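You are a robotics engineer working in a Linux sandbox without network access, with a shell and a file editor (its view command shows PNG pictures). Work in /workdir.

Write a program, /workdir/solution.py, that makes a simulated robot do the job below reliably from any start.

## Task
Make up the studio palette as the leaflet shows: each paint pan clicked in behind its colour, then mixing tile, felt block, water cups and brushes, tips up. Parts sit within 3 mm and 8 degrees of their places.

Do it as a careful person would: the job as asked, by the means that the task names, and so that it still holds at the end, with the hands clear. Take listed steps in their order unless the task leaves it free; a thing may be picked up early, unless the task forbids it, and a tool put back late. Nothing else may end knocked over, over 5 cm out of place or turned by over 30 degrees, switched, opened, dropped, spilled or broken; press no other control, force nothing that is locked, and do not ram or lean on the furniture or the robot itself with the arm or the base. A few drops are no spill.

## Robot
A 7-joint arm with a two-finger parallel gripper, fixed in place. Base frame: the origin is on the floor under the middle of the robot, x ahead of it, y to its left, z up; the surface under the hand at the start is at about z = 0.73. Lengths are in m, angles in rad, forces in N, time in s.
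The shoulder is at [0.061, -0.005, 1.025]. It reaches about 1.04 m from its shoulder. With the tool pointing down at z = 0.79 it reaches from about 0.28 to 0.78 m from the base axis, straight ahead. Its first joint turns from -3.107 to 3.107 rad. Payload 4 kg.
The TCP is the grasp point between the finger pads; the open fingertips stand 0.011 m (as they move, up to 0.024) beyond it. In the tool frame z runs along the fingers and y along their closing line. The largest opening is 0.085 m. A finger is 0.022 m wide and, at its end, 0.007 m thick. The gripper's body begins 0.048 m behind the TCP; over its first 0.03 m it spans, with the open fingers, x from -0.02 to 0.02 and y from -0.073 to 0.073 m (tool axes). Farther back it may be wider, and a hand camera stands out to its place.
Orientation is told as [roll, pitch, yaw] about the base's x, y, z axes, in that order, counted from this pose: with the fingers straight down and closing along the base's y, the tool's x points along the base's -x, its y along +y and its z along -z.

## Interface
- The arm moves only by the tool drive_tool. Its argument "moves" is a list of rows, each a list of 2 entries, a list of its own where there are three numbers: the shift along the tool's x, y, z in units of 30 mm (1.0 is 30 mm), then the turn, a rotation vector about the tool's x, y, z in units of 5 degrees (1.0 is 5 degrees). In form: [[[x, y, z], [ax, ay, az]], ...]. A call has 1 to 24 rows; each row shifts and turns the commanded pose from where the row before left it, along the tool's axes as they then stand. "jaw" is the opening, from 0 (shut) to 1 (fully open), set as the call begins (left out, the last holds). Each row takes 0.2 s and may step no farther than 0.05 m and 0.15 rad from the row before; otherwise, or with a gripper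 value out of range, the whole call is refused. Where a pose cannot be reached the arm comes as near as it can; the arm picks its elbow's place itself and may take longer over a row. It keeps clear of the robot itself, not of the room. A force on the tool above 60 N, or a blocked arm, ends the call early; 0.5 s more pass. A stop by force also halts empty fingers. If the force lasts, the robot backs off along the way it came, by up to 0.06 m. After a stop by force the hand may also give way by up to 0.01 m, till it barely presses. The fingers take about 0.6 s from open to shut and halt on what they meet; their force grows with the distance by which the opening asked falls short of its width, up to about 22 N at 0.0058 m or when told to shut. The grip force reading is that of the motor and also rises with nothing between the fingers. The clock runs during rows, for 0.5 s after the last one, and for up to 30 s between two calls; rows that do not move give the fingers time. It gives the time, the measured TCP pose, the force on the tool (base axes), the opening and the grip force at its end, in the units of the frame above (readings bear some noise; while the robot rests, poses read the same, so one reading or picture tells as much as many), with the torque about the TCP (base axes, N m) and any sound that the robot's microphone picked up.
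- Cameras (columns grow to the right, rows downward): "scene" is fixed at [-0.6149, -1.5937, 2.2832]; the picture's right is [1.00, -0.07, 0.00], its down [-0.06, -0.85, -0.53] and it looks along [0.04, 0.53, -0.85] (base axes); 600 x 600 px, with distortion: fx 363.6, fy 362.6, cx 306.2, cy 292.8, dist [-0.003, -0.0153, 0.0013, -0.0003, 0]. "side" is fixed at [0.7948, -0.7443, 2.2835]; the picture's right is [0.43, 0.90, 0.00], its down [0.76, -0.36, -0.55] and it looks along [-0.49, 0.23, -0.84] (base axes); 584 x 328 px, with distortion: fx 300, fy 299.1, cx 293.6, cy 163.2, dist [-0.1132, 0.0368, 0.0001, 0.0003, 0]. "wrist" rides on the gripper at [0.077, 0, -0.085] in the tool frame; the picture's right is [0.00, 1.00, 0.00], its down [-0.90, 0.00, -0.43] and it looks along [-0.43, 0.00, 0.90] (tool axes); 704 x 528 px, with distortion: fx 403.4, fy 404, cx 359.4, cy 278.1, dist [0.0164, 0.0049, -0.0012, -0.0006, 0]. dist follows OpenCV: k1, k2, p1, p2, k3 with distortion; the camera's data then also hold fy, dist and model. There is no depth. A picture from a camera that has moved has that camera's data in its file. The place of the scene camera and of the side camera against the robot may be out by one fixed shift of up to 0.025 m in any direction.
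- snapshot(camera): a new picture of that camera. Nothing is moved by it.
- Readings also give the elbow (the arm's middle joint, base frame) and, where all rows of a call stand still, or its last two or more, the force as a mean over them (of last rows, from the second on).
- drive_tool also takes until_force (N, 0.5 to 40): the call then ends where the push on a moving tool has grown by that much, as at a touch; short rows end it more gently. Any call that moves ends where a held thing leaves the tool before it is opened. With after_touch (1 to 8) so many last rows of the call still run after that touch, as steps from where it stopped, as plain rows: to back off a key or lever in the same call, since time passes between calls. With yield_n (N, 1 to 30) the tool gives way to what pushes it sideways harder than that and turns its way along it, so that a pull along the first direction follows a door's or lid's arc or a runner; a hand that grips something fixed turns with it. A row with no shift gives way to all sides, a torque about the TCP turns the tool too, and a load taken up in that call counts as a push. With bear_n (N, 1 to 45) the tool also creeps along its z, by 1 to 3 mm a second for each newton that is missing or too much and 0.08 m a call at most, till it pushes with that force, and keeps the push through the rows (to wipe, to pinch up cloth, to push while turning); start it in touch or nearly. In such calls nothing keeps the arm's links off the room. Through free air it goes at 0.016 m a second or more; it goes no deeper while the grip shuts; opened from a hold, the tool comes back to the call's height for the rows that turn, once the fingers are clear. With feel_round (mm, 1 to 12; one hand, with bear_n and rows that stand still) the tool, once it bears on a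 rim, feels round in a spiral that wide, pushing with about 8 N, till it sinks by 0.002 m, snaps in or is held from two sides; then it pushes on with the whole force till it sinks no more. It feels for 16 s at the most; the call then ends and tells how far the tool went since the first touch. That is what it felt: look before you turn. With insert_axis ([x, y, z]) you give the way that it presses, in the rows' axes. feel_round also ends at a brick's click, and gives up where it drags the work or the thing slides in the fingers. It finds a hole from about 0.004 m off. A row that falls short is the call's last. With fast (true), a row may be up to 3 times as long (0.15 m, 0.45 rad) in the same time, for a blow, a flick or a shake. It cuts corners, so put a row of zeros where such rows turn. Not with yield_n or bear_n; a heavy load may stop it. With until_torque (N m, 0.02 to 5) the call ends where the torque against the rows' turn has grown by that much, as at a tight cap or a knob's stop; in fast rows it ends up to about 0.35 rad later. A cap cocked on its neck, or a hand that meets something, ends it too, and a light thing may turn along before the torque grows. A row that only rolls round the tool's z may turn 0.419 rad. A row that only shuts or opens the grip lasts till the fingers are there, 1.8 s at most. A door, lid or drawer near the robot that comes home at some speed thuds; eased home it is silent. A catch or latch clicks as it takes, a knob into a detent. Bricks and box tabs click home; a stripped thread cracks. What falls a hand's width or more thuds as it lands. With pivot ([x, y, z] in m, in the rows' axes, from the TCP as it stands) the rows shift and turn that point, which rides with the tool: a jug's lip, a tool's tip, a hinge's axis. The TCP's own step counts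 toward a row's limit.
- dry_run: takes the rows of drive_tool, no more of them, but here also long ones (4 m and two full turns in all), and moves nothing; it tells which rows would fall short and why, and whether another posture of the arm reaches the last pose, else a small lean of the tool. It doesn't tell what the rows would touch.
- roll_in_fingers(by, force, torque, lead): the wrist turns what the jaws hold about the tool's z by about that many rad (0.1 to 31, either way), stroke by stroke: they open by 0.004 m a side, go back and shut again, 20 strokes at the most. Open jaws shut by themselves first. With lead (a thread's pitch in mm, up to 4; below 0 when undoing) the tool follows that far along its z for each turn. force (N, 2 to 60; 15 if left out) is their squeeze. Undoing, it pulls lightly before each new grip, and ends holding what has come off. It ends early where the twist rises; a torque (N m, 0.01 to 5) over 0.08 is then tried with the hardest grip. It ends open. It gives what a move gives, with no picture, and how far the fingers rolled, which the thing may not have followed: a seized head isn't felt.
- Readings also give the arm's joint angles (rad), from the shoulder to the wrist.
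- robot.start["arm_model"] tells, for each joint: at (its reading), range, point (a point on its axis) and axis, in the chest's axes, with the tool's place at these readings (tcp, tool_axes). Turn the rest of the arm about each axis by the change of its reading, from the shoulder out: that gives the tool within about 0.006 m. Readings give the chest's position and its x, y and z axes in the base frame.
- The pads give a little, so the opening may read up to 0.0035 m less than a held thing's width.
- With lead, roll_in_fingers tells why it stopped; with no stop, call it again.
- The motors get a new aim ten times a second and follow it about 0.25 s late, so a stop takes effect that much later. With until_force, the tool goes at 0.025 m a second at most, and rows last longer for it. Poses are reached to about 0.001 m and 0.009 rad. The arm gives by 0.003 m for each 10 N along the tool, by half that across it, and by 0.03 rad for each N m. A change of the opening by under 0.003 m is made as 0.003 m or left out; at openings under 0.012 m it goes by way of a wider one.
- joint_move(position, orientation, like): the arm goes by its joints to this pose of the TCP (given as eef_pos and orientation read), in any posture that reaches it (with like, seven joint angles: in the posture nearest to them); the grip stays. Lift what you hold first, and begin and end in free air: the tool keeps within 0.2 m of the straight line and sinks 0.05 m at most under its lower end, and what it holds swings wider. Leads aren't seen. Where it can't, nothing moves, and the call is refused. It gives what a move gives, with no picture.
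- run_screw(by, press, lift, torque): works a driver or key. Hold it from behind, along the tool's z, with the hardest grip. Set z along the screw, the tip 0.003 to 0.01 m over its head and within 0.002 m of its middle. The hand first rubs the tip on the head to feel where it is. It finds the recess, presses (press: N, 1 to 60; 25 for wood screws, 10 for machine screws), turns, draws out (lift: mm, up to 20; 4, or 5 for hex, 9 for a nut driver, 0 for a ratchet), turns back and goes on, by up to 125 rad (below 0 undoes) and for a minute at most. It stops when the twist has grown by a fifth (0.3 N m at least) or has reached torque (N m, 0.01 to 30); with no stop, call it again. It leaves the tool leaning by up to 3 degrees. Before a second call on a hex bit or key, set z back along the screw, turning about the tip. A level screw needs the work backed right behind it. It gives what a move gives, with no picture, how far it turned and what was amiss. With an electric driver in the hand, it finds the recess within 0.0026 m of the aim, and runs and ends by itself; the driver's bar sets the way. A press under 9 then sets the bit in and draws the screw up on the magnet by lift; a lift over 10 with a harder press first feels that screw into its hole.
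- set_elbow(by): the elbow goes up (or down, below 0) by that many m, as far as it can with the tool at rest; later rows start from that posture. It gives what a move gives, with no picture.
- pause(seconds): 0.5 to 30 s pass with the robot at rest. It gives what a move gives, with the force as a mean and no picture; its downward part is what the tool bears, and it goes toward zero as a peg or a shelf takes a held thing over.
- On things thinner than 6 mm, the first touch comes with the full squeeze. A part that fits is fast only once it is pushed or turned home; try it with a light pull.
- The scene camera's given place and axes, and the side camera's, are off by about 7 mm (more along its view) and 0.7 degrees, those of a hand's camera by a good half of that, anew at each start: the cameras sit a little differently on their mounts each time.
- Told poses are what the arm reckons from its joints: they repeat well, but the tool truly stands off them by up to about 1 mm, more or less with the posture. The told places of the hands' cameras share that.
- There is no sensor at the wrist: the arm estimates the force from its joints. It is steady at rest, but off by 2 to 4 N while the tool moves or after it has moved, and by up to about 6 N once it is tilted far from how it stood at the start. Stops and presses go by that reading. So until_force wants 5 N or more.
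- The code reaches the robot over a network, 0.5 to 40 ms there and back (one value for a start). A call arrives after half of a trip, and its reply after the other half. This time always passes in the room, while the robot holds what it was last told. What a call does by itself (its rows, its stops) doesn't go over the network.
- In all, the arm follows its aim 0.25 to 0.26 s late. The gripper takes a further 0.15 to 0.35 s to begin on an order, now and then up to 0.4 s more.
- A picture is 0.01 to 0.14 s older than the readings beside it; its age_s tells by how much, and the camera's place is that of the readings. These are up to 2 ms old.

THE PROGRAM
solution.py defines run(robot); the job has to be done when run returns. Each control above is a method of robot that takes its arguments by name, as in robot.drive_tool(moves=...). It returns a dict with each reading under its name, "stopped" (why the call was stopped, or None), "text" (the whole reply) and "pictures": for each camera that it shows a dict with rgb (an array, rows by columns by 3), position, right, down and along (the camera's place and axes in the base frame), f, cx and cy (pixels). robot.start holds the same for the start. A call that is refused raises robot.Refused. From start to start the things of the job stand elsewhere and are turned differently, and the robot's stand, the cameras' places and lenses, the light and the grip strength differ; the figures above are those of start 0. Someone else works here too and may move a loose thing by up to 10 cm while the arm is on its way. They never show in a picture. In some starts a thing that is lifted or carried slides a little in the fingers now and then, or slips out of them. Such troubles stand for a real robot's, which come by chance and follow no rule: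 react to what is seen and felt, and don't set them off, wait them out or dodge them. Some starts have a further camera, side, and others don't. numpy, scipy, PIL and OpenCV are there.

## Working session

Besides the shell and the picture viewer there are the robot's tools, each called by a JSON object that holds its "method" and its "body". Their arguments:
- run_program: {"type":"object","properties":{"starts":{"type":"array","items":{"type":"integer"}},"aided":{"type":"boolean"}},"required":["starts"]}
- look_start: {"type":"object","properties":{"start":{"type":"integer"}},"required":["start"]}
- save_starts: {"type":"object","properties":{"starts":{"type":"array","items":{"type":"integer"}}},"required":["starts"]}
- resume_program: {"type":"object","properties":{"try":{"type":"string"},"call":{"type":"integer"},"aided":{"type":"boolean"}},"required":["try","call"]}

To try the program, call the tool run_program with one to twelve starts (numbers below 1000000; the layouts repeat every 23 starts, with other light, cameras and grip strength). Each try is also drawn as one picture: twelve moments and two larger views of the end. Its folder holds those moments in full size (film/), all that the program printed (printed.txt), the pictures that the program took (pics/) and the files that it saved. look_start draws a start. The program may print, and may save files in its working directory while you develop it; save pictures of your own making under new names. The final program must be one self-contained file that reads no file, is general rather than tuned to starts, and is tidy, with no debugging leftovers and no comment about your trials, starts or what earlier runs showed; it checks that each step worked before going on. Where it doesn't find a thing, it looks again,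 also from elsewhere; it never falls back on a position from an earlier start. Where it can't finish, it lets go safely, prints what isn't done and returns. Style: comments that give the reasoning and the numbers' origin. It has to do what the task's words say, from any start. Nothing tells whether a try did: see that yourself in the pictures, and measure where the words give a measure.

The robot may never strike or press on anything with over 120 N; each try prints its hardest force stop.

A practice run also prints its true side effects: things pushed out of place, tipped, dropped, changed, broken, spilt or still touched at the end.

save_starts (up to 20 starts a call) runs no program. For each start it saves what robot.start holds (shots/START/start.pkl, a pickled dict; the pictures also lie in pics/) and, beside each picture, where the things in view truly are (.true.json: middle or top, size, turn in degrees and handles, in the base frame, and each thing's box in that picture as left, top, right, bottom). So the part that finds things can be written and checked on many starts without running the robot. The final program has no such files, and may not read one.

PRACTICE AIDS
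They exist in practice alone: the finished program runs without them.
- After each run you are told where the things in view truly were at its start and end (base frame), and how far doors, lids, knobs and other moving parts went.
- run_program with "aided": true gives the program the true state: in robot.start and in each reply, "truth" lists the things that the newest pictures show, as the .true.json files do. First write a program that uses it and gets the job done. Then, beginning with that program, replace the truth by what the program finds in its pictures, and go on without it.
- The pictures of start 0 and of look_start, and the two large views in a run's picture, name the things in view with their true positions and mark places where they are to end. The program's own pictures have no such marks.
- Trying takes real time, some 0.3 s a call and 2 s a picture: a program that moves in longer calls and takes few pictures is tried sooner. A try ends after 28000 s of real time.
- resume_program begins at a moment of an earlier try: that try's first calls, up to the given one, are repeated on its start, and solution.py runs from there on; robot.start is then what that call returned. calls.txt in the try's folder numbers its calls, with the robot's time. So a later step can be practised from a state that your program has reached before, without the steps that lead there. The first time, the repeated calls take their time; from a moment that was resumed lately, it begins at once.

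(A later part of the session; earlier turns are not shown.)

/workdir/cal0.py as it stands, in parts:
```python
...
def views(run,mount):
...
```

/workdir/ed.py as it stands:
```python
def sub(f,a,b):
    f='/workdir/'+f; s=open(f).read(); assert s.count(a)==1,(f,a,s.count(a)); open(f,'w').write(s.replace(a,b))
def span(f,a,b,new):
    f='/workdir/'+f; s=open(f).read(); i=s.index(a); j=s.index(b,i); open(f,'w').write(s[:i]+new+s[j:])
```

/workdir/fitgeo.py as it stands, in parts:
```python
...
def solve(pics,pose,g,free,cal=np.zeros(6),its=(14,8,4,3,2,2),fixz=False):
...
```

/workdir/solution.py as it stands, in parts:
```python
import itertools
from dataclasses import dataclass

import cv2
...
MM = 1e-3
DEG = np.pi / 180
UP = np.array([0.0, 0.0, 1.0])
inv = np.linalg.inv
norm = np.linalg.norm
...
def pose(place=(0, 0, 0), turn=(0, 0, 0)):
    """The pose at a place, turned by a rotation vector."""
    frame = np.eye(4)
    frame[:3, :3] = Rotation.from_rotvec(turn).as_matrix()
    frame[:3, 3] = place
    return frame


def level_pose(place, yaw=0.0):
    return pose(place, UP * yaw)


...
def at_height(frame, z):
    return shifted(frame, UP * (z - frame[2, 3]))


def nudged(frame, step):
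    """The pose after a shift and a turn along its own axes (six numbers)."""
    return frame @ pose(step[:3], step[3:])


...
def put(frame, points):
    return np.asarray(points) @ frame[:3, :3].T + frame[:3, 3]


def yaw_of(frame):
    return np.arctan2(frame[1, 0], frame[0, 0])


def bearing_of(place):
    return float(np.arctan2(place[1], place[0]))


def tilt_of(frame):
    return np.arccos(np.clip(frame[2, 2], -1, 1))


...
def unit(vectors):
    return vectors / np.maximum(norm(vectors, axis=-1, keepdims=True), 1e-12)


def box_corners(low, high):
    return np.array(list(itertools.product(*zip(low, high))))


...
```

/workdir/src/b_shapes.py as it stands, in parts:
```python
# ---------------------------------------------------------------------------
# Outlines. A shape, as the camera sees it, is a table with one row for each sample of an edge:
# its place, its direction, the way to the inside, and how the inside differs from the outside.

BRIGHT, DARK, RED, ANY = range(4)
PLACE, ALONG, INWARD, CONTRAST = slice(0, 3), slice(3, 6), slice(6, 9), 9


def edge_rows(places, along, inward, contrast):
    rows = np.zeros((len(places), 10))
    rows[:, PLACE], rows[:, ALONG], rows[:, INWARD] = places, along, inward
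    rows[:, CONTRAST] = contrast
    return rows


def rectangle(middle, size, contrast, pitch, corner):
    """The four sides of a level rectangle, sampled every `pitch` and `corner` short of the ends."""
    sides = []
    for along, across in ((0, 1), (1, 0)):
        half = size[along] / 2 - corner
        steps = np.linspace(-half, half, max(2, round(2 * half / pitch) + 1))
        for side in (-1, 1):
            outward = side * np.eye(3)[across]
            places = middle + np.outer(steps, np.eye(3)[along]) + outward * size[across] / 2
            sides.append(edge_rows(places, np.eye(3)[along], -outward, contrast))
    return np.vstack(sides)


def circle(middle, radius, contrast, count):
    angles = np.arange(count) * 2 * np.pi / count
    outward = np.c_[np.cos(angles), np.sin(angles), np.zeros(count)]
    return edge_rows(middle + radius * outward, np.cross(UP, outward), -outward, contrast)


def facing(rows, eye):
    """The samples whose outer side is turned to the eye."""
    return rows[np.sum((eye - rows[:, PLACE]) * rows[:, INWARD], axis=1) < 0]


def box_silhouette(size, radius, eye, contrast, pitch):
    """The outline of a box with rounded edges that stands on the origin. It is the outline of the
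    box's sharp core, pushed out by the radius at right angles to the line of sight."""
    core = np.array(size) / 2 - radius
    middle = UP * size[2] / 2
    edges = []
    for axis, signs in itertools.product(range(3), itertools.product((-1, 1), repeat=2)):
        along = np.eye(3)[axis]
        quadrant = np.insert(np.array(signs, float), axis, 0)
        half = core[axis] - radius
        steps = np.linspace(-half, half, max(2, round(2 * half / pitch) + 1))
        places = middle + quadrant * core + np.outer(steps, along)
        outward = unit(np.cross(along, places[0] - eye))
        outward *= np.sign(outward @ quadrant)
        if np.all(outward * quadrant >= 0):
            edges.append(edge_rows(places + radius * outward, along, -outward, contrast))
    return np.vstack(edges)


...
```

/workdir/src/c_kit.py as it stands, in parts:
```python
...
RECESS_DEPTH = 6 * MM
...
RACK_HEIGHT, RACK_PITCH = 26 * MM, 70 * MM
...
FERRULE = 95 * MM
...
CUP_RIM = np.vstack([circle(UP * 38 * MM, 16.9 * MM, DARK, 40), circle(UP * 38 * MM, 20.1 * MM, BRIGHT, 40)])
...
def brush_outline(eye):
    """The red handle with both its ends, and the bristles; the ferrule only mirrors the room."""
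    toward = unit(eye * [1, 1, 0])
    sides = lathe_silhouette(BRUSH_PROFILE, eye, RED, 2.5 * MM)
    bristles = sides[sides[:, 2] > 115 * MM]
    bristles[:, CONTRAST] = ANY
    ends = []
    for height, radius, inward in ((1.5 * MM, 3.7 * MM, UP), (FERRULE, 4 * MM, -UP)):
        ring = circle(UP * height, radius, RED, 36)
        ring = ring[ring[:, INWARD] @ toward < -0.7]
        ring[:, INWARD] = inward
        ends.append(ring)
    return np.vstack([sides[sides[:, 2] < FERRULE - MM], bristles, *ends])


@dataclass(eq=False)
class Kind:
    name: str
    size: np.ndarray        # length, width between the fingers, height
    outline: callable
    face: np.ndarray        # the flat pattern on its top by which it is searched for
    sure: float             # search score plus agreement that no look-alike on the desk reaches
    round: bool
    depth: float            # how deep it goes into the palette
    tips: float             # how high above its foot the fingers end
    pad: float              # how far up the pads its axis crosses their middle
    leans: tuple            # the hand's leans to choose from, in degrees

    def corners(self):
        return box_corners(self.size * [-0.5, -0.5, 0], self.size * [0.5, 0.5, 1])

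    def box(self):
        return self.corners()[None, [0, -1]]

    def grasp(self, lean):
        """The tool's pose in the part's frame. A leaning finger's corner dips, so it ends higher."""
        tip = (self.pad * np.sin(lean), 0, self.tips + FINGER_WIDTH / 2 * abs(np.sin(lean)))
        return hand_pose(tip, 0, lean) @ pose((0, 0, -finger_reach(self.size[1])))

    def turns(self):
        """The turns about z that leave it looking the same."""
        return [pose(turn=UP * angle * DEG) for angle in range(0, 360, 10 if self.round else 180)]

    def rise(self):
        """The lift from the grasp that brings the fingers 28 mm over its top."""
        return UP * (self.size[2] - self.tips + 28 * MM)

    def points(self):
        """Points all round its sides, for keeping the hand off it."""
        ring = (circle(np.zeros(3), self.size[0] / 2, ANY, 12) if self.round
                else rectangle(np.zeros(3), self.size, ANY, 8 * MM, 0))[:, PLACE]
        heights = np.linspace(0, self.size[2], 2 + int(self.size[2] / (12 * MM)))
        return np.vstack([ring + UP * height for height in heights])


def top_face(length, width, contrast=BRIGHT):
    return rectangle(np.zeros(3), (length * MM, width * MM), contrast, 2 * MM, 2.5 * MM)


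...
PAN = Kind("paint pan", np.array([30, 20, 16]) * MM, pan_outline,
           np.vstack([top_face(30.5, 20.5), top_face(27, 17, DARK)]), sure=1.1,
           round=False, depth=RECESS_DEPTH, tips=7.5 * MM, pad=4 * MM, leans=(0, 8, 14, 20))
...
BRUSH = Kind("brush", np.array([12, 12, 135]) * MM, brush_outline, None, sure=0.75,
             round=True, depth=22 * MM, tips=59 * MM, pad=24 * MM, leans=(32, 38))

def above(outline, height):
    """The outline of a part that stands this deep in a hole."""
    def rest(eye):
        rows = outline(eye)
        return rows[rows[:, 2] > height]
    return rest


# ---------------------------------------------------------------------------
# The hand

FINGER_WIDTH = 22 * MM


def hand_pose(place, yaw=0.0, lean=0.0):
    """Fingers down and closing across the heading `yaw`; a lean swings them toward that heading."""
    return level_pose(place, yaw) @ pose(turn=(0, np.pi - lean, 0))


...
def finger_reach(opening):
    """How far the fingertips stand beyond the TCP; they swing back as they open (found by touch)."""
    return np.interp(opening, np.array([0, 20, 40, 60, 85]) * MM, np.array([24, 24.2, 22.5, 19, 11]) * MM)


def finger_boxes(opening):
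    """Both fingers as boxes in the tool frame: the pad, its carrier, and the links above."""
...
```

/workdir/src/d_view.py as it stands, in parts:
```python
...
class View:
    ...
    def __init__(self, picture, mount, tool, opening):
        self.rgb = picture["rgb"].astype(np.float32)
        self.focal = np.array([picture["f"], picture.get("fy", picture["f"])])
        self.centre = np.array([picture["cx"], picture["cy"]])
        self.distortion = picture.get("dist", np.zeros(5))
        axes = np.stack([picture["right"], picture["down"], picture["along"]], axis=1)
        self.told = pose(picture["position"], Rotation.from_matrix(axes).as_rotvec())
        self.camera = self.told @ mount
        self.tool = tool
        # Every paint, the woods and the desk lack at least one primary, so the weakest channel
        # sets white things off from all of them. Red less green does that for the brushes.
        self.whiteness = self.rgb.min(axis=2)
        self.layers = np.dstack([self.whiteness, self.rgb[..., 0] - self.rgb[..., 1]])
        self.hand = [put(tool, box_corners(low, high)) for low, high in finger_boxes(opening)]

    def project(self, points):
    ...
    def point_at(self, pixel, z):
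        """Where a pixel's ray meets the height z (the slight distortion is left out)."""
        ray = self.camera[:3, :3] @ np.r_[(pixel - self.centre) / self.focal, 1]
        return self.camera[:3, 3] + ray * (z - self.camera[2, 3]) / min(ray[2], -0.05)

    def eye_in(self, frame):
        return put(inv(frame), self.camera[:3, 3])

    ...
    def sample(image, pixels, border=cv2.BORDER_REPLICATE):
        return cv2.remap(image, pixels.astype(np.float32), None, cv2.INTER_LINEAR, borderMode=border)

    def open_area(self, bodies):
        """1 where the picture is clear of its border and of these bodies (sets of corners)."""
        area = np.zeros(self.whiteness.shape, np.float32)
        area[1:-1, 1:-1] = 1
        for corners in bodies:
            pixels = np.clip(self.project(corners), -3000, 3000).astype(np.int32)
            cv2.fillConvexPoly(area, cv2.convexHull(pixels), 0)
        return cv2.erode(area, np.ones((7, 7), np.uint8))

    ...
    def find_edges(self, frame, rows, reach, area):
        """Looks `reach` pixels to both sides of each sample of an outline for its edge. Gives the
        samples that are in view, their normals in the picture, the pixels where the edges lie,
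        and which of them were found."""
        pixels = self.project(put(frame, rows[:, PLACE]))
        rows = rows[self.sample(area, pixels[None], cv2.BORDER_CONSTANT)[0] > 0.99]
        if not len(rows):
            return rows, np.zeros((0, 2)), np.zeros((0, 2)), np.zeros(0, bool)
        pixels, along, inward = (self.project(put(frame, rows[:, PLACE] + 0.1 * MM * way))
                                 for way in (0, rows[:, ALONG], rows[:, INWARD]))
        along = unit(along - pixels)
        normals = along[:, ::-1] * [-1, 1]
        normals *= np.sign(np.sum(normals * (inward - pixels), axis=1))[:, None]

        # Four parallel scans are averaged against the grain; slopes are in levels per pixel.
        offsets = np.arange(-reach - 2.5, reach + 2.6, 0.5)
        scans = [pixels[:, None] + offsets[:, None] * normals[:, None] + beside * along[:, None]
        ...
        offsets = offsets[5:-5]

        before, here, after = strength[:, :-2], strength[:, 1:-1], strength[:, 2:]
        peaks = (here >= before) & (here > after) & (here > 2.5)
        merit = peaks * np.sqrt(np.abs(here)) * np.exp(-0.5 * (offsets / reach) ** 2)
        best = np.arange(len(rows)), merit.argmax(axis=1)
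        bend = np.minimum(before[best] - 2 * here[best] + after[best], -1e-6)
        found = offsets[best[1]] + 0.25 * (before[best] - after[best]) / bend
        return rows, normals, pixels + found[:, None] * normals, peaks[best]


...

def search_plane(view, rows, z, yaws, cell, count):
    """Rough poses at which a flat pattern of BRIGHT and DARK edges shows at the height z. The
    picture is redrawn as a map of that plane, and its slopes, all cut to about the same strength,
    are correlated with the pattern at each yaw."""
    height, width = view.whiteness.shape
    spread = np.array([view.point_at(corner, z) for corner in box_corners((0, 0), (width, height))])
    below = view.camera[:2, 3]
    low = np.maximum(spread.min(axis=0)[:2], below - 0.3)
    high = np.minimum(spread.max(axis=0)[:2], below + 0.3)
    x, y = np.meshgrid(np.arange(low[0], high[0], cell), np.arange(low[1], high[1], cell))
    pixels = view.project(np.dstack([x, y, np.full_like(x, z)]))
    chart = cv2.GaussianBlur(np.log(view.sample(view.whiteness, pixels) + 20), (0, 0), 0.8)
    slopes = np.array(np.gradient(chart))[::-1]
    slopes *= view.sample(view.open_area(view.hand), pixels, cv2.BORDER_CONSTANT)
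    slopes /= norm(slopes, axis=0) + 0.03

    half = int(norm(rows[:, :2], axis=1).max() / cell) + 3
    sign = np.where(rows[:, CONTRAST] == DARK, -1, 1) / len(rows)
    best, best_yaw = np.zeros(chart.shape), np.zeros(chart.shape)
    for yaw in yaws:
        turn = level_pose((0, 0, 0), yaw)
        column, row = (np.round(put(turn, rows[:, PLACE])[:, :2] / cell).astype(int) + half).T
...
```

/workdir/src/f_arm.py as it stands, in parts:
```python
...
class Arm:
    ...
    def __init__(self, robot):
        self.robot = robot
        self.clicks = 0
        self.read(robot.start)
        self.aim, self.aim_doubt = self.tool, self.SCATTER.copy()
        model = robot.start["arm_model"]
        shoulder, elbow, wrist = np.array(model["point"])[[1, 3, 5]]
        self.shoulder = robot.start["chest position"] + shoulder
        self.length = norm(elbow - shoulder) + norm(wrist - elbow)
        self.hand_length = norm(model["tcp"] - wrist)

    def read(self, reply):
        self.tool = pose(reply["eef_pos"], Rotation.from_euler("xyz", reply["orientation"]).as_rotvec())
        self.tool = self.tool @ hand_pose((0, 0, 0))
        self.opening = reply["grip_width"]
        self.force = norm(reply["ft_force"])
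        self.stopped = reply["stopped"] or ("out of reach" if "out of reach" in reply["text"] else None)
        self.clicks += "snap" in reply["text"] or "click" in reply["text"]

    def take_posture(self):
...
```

View /workdir/v/a.png

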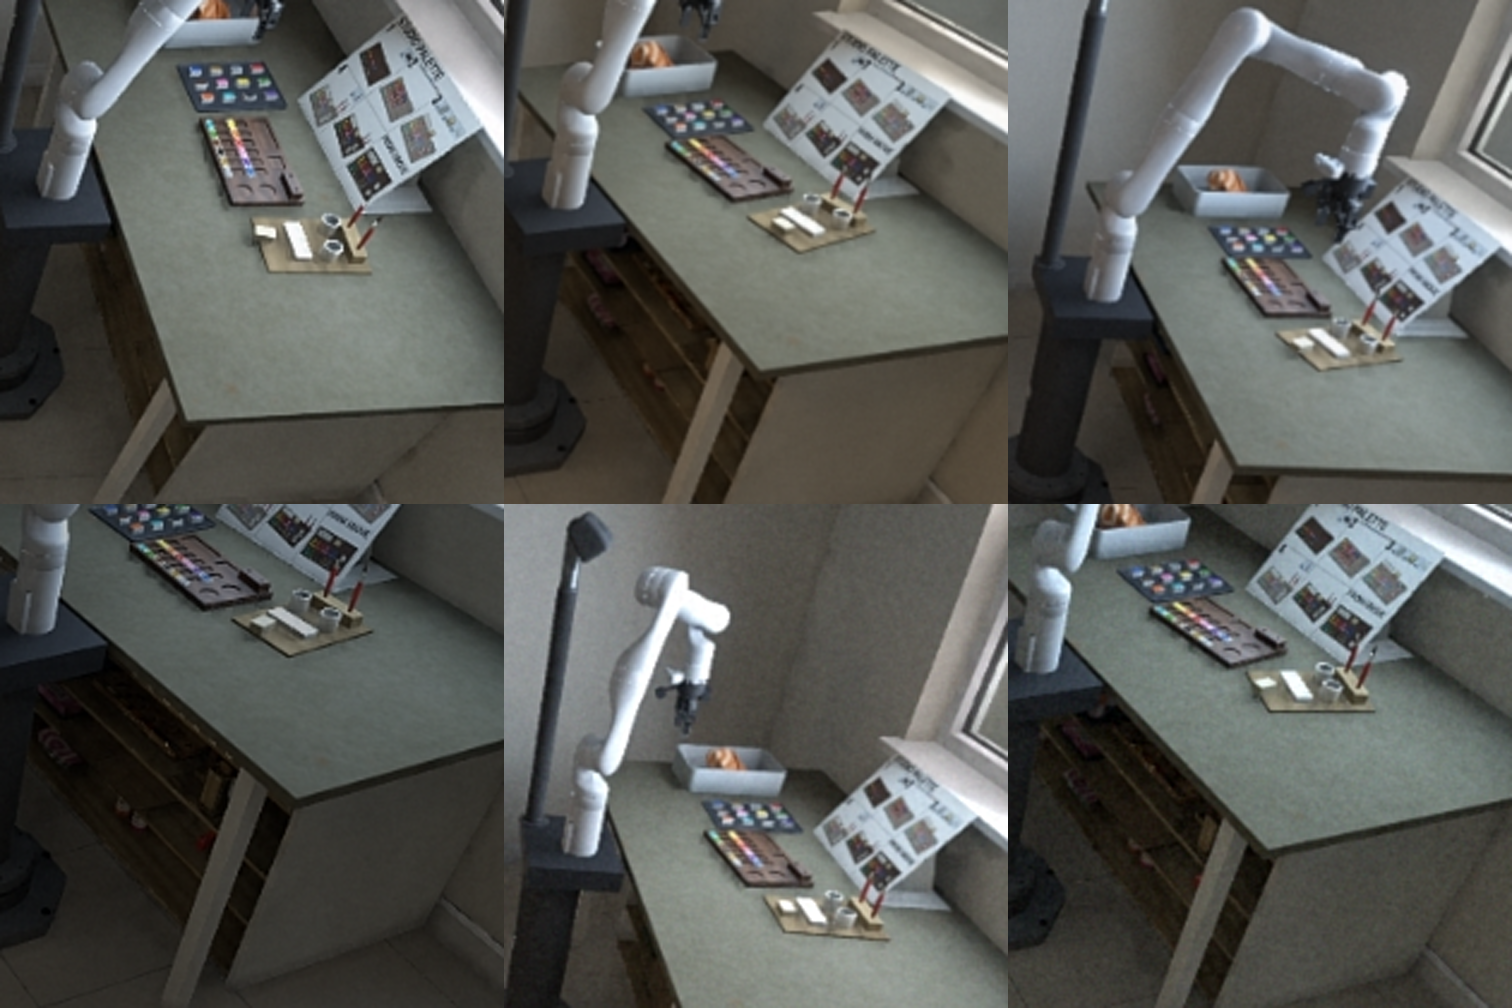

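```bash
cd /workdir && mkdir -p old && cp -r src old/src_013 && python - <<'E'
from ed import *
# ---- geometry
sub('src/a_geom.py','import itertools\nfrom dataclasses import dataclass\n','import copy\nimport itertools\nimport re\nfrom dataclasses import dataclass\n')
sub('src/a_geom.py','''def tilt_of(frame):''','''def toward(bearing):
    return np.array([np.cos(bearing), np.sin(bearing), 0.0])


def tilt_of(frame):''')
sub('src/b_shapes.py','''def box_silhouette(''','''def above(outline, height):
    """The outline of a part that stands this deep in a hole."""
    def rest(eye):
        rows = outline(eye)
        return rows[rows[:, 2] > height]
    return rest


def riding(outline, frame):
    """The outline of a part that has this pose, told in the frame that the pose refers to."""
    def moved(eye):
        rows = outline(put(inv(frame), eye))
        turned = [rows[:, columns] @ frame[:3, :3].T for columns in (ALONG, INWARD)]
        return edge_rows(put(frame, rows[:, PLACE]), *turned, rows[:, CONTRAST])
    return moved


def box_silhouette(''')
# ---- kit
span('src/c_kit.py','@dataclass(eq=False)\nclass Kind','def top_face','''@dataclass(eq=False)
class Kind:
    name: str
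    size: np.ndarray        # length, width, height
    outline: callable
    face: np.ndarray        # the flat pattern on its top by which it is searched for
    sure: float             # search score plus agreement that no look-alike on the desk reaches
    round: bool
    depth: float            # how deep it goes into the palette
    tips: float             # how high above its foot the fingers end
    pad: float              # how far up the pads its axis crosses their middle
    leans: tuple            # the hand's leans to choose from, in degrees

    def corners(self):
        return box_corners(self.size * [-0.5, -0.5, 0], self.size * [0.5, 0.5, 1])

    def box(self):
        return self.corners()[None, [0, -1]]

    def middle(self):
        return UP * self.size[2] / 2

    def turns(self):
        """The turns about z that leave it looking the same."""
        return [pose(turn=UP * angle * DEG) for angle in range(0, 360, 10 if self.round else 180)]

    def points(self):
        """Points all round its sides, for keeping the hand off it."""
        ring = (circle(np.zeros(3), self.size[0] / 2, ANY, 12) if self.round
                else rectangle(np.zeros(3), self.size, ANY, 8 * MM, 0))[:, PLACE]
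        heights = np.linspace(0, self.size[2], 2 + int(self.size[2] / (12 * MM)))
        return np.vstack([ring + UP * height for height in heights])

    def sunk_outline(self):
        """What shows of it in a recess, in the holder or in the rack."""
        return above(self.outline, RACK_HEIGHT + 2 * MM if self is BRUSH else self.depth + MM)


''')
span('src/c_kit.py','def above(','# ------','')
sub('src/c_kit.py','''    toward = unit(eye * [1, 1, 0])
''','''    near_side = unit(eye * [1, 1, 0])
''')
sub('src/c_kit.py','ring[:, INWARD] @ toward','ring[:, INWARD] @ near_side')
s=open('/workdir/src/c_kit.py').read().rstrip('\n')+'''


def lowest_corner(tool, boxes):
    return min(put(tool, box_corners(*box))[:, 2].min() for box in boxes)


@dataclass(eq=False)
class Grasp:
    tips: np.ndarray    # the pose of the spot between the fingertips, in the part's frame
    width: float        # of the part between the fingers
    cost: float = 0.0

    @property
    def tool(self):
        return self.tips @ pose((0, 0, -finger_reach(self.width)))


def finger_dip(lean):
    """How far the corner of a leaning finger lies under the middle of its tip."""
    return FINGER_WIDTH / 2 * abs(np.sin(lean))


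def upright_grasps(kind):
    """Across the part's width or, as a second choice, across its length if the hand spans that."""
    ways = [(0.0, kind.size[1], 0)]
    if kind.size[1] < kind.size[0] < 50 * MM:
        ways.append((np.pi / 2, kind.size[0], 6))
    for (yaw, width, cost), lean in itertools.product(ways, np.radians(kind.leans)):
        tips = toward(yaw) * kind.pad * np.sin(lean) + UP * (kind.tips + finger_dip(lean))
        yield Grasp(hand_pose(tips, yaw, lean), width, cost + lean / (25 * DEG))


def lying_grasp(kind, frame, heading, lean):
    """Round the middle of a fallen part: 4 mm past it, if that keeps the fingers off the floor."""
    corners = put(frame, kind.corners())
    tips = corners.mean(axis=0)
    tips[2] = max(tips[2] - 4 * MM, corners[:, 2].min() + 1.5 * MM + finger_dip(lean))
    across = np.abs(toward(heading + np.pi / 2) @ frame[:3, :3]).argmax()
    return Grasp(inv(frame) @ hand_pose(tips, heading, lean), kind.size[across], abs(lean) / (25 * DEG))


'''
open('/workdir/src/c_kit.py','w').write(s)

# ---- view
sub('src/d_view.py','''        self.hand = [put(tool, box_corners(low, high)) for low, high in finger_boxes(opening)]
''','''        # The area is 1 where the picture is 3 pixels clear of its border and of the fingers.
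        self.area = np.pad(np.ones_like(self.whiteness)[4:-4, 4:-4], 4)
        self.area = self.behind(put(tool, box_corners(*box)) for box in finger_boxes(opening)).area

    def behind(self, bodies):
        """The same view less what these bodies (sets of corners) hide."""
        view = copy.copy(self)
        view.area = self.area.copy()
        for corners in bodies:
            hull = cv2.convexHull(np.clip(self.project(corners), -3000, 3000).astype(np.int32))
            cv2.fillConvexPoly(view.area, hull, 0)
            cv2.polylines(view.area, [hull], True, 0, thickness=6)
        return view
''')
span('src/d_view.py','    def open_area','        if not len(rows)','''    def shows(self, points):
        return self.sample(self.area, self.project(points)[None], cv2.BORDER_CONSTANT)[0] > 0.99

    def colour(self, frame, size):
        """The median colour of a rectangle about a pose's origin, or None if most of it is hidden."""
        grid = itertools.product(*(np.linspace(-side / 2, side / 2, 9) for side in size), [0])
        points = put(frame, list(grid))
        points = points[self.shows(points)]
        if len(points) < 40:
            return None
        return np.median(self.sample(self.rgb, self.project(points)[None])[0], axis=0)

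    def find_edges(self, frame, outline, reach):
        """Looks `reach` pixels to both sides of each sample of an outline for its edge."""
        whole = outline(self.eye_in(frame))
        rows = whole[self.shows(put(frame, whole[:, PLACE]))]
''')
sub('src/d_view.py','''            return rows, np.zeros((0, 2)), np.zeros((0, 2)), np.zeros(0, bool)
''','''            return Edges(self, rows[:, PLACE], rows[:, :2], rows[:, :2], np.zeros(0, bool), len(whole))
''')
span('src/d_view.py','        return rows, normals, pixels + found','def search_plane','''        edges = pixels + found[:, None] * normals
        return Edges(self, rows[:, PLACE], normals, edges, peaks[best], len(whole))


@dataclass
class Edges:
    view: View
    places: np.ndarray      # the outline's samples that are in view
    normals: np.ndarray     # their normals in the picture
    pixels: np.ndarray      # where the edges lie
    found: np.ndarray       # for which samples there is one
    total: int              # the number of all samples

    def misses(self, frame):
        pixels = self.view.project(put(frame, self.places))
        return np.sum((pixels - self.pixels) * self.normals, axis=1)


@dataclass
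class Fit:
    frame: np.ndarray
    agreement: float    # share of the outline in view that lies within a pixel of an edge
    in_view: float      # share of the outline that is in view


def fit_outline(outline, guess, doubt, *views, reach=6.0):
    """Fits a pose so that outline(eye) lies on the edges in the views. `doubt` holds six standard
    deviations of the guess, along and about its axes."""
    def misses(trial):
        return np.concatenate([edges.misses(nudged(guess, trial)) for edges in seen])

    step = np.zeros(6)
    for span in np.maximum(np.round(2 * reach * 0.65 ** np.arange(6)) / 2, 2.0):
        seen = [view.find_edges(nudged(guess, step), outline, span) for view in views]
        found = np.concatenate([edges.found for edges in seen])
        if found.sum() < 6:
            return Fit(guess, 0.0, 0.0)
        slopes = np.stack([misses(step + change) - misses(step) for change in 1e-5 * np.eye(6)], 1) / 1e-5
        for _ in range(4):
            # Edges are good to 0.3 pixel, but neighbours err alike, so each counts as 0.7.
            miss = misses(step)
            weighted = slopes.T * found / (1 + (miss / (0.3 * span)) ** 2) / 0.7 ** 2
            step = step - np.linalg.solve(weighted @ slopes + np.diag(doubt ** -2.0),
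                                          weighted @ miss + step / doubt ** 2)
    agreement = np.mean(found / (1 + misses(step) ** 4))
    return Fit(nudged(guess, step), agreement, len(found) / sum(edges.total for edges in seen))


def best_of(fits):
    return max(fits, key=lambda fit: fit.agreement)


''')
sub('src/d_view.py','view.sample(view.open_area(view.hand), pixels','view.sample(view.area, pixels')
open('/workdir/src/e_find.py','w').write('''# ---------------------------------------------------------------------------
# Finding things in pictures

FALLEN = 30 * DEG   # a part that is tilted by more does not stand on its foot


def doubts(sideways, height, tilt, yaw):
    """Standard deviations for fit_outline, from millimetres and degrees."""
    return np.array([sideways * MM, sideways * MM, height * MM, tilt * DEG, tilt * DEG, yaw * DEG])


def red_streaks(view):
    """The pixels at both ends of each oblong red patch."""
    smooth = cv2.GaussianBlur(view.rgb, (0, 0), 1.0) + 15
    red = smooth[..., 0] > 1.57 * smooth[..., 1]
    _, labels, stats, _ = cv2.connectedComponentsWithStats(red.astype(np.uint8))
    for label in 1 + np.flatnonzero(stats[1:, cv2.CC_STAT_AREA] > 100):
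        pixels = np.argwhere(labels == label)[:, ::-1].astype(float)
        middle = pixels.mean(axis=0)
        _, spread, (axis, _) = np.linalg.svd(pixels - middle, full_matrices=False)
        if spread[0] > 1.3 * spread[1]:
            yield middle + np.outer(np.percentile((pixels - middle) @ axis, (0.3, 99.7)), axis)


def search_face(view, face, z, size, count):
    """Searches for a part's upper face at turns so close that its ends are 1.25 mm off at most."""
    yaws = [0.0] if face is CUP_RIM else np.arange(-np.pi / 2, np.pi / 2, 2.5 * MM / max(size[:2]))
    return search_plane(view, face, z, yaws, 1 * MM if max(size[:2]) < 42 * MM else 2 * MM, count)


def upright_guesses(view, kind, floor):
    """Rough poses, with their search scores, of parts that stand at about this height."""
    if kind is not BRUSH:
        tops = search_face(view, kind.face, floor + kind.size[2], kind.size, 24 if kind is PAN else 5)
        return [(at_height(top, floor), score) for top, score in tops]
    # A brush points away from the spot under the camera, so its streak ends outward at the ferrule.
    ferrules = [max((view.point_at(end, floor + FERRULE) for end in ends),
                    key=lambda point: norm(point - view.camera[:3, 3])) for ends in red_streaks(view)]
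    return [(level_pose(ferrule - UP * FERRULE), 0.0) for ferrule in ferrules]


def lying_guesses(view, kind, floor):
    """Rough poses of parts that lie at about this height on any face, or of brushes on their side."""
    if kind is BRUSH:
        for ends in red_streaks(view):
            points = [view.point_at(end, floor + kind.size[0] / 2) for end in ends]
            for foot, ferrule in (points, points[::-1]):
                yield level_pose(foot, bearing_of(ferrule - foot)) @ pose(turn=(0, np.pi / 2, 0))
        return
    for axis, quarters in (((1, 0, 0), (0, 2)), ((1, 0, 0), (1, 3)), ((0, 1, 0), (1, 3))):
        turns = [pose(turn=np.array(axis) * quarter * np.pi / 2) for quarter in quarters]
        size = np.abs(turns[0][:3, :3]) @ kind.size
        for top, _ in search_face(view, top_face(*size[:2] / MM), floor + size[2], size, 3):
            for turn in turns:
                yield top @ pose(-UP * size[2] / 2) @ turn @ pose(-kind.middle())


def fit_standing(view, kind, outline, guess, floor):
    """Fits an upright part on a floor, beginning where the guess's line of sight meets that floor."""
    sight = put(guess, UP * kind.size[2] * 0.7) - view.camera[:3, 3]
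    start = level_pose(guess[:3, 3] + sight * (floor - guess[2, 3]) / sight[2], yaw_of(guess))
    return fit_outline(outline, start, doubts(4, 0.3, 0.2, 4), view, reach=4)


def fit_tilted(view, kind, outline, guess):
    """Fits a part that may have a side up on a rim, or may lean in its hole, from each such pose."""
    rolls, pitches = np.outer(RECESS_DEPTH / np.maximum(kind.size[1::-1], 0.7 * kind.size[2]), (0, -1, 1))
    first, *others = (fit_outline(outline, guess @ pose(turn=(roll, pitch, 0)), doubts(2.5, 2.5, 3, 5), view)
                      for roll, pitch in itertools.product(rolls, pitches))
    return first if first.agreement > best_of(others).agreement - 0.04 else best_of(others)


def tone(colour):
    """A colour as three numbers whose distances compare paints. Logarithms make the light's colour
    nearly a mere offset, and brightness, which varies over the desk, counts half."""
    levels = np.log(colour + 100)
    return levels - 0.5 * levels.mean()


def as_paint(swatch):
    """A paint sends back 0.7 of its matt swatch's light, and 0.05 of white as gloss (gamma 2.2)."""
    return 255 * (0.7 * (swatch / 255) ** 2.2 + 0.05) ** (1 / 2.2)


def paint_tone(view, frame):
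    colour = view.colour(frame @ pose(UP * PAN.size[2]), 0.6 * PAN.size[:2])
    return None if colour is None else tone(colour)


''')
# ---- arm
sub('src/f_arm.py','        self.clicks = 0\n','        self.clicked = False\n')
sub('src/f_arm.py','''        self.clicks += "snap" in reply["text"] or "click" in reply["text"]
''','''        # A pan goes home with a snap, and comes loose with a pop.
        for sound in re.findall(r"\\b(?:snap|click|pop)\\b", reply["text"].partition("heard")[2]):
            self.clicked = sound != "pop"
''')
E
grep -h -o 'heard.*' runs/*/trace.txt | sort | uniq -c; grep -h -o 'stopped in row [0-9]*: .*' runs/01*/trace.txt | sed -E 's/row [0-9]+//; s/heard.*//' | cut -c1-140 | sort | uniq -c; grep -m3 -B3 -A3 snap runs/013_start7/calls.txt | cut -c1-250
```

```text
      3 heard: pop
    195 heard: snap
     33 stopped in : it sank and bears again, or is held from two sides
      4 stopped in : it sank and bears again, or is held from two sides 
      1 stopped in : the held thing left the tool
    353 stopped in : touch
    164 stopped in : touch 
1 15.4 s joint_move
2 17.5 s drive_tool
3 19.4 s drive_tool
4 19.4 s snapshot
5 26.4 s drive_tool
6 27.3 s drive_tool
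7 27.3 s snapshot
8 32.1 s drive_tool
9 32.1 s snapshot
10 37.0 s drive_tool
11 37.0 s snapshot
12 39.8 s drive_tool
```

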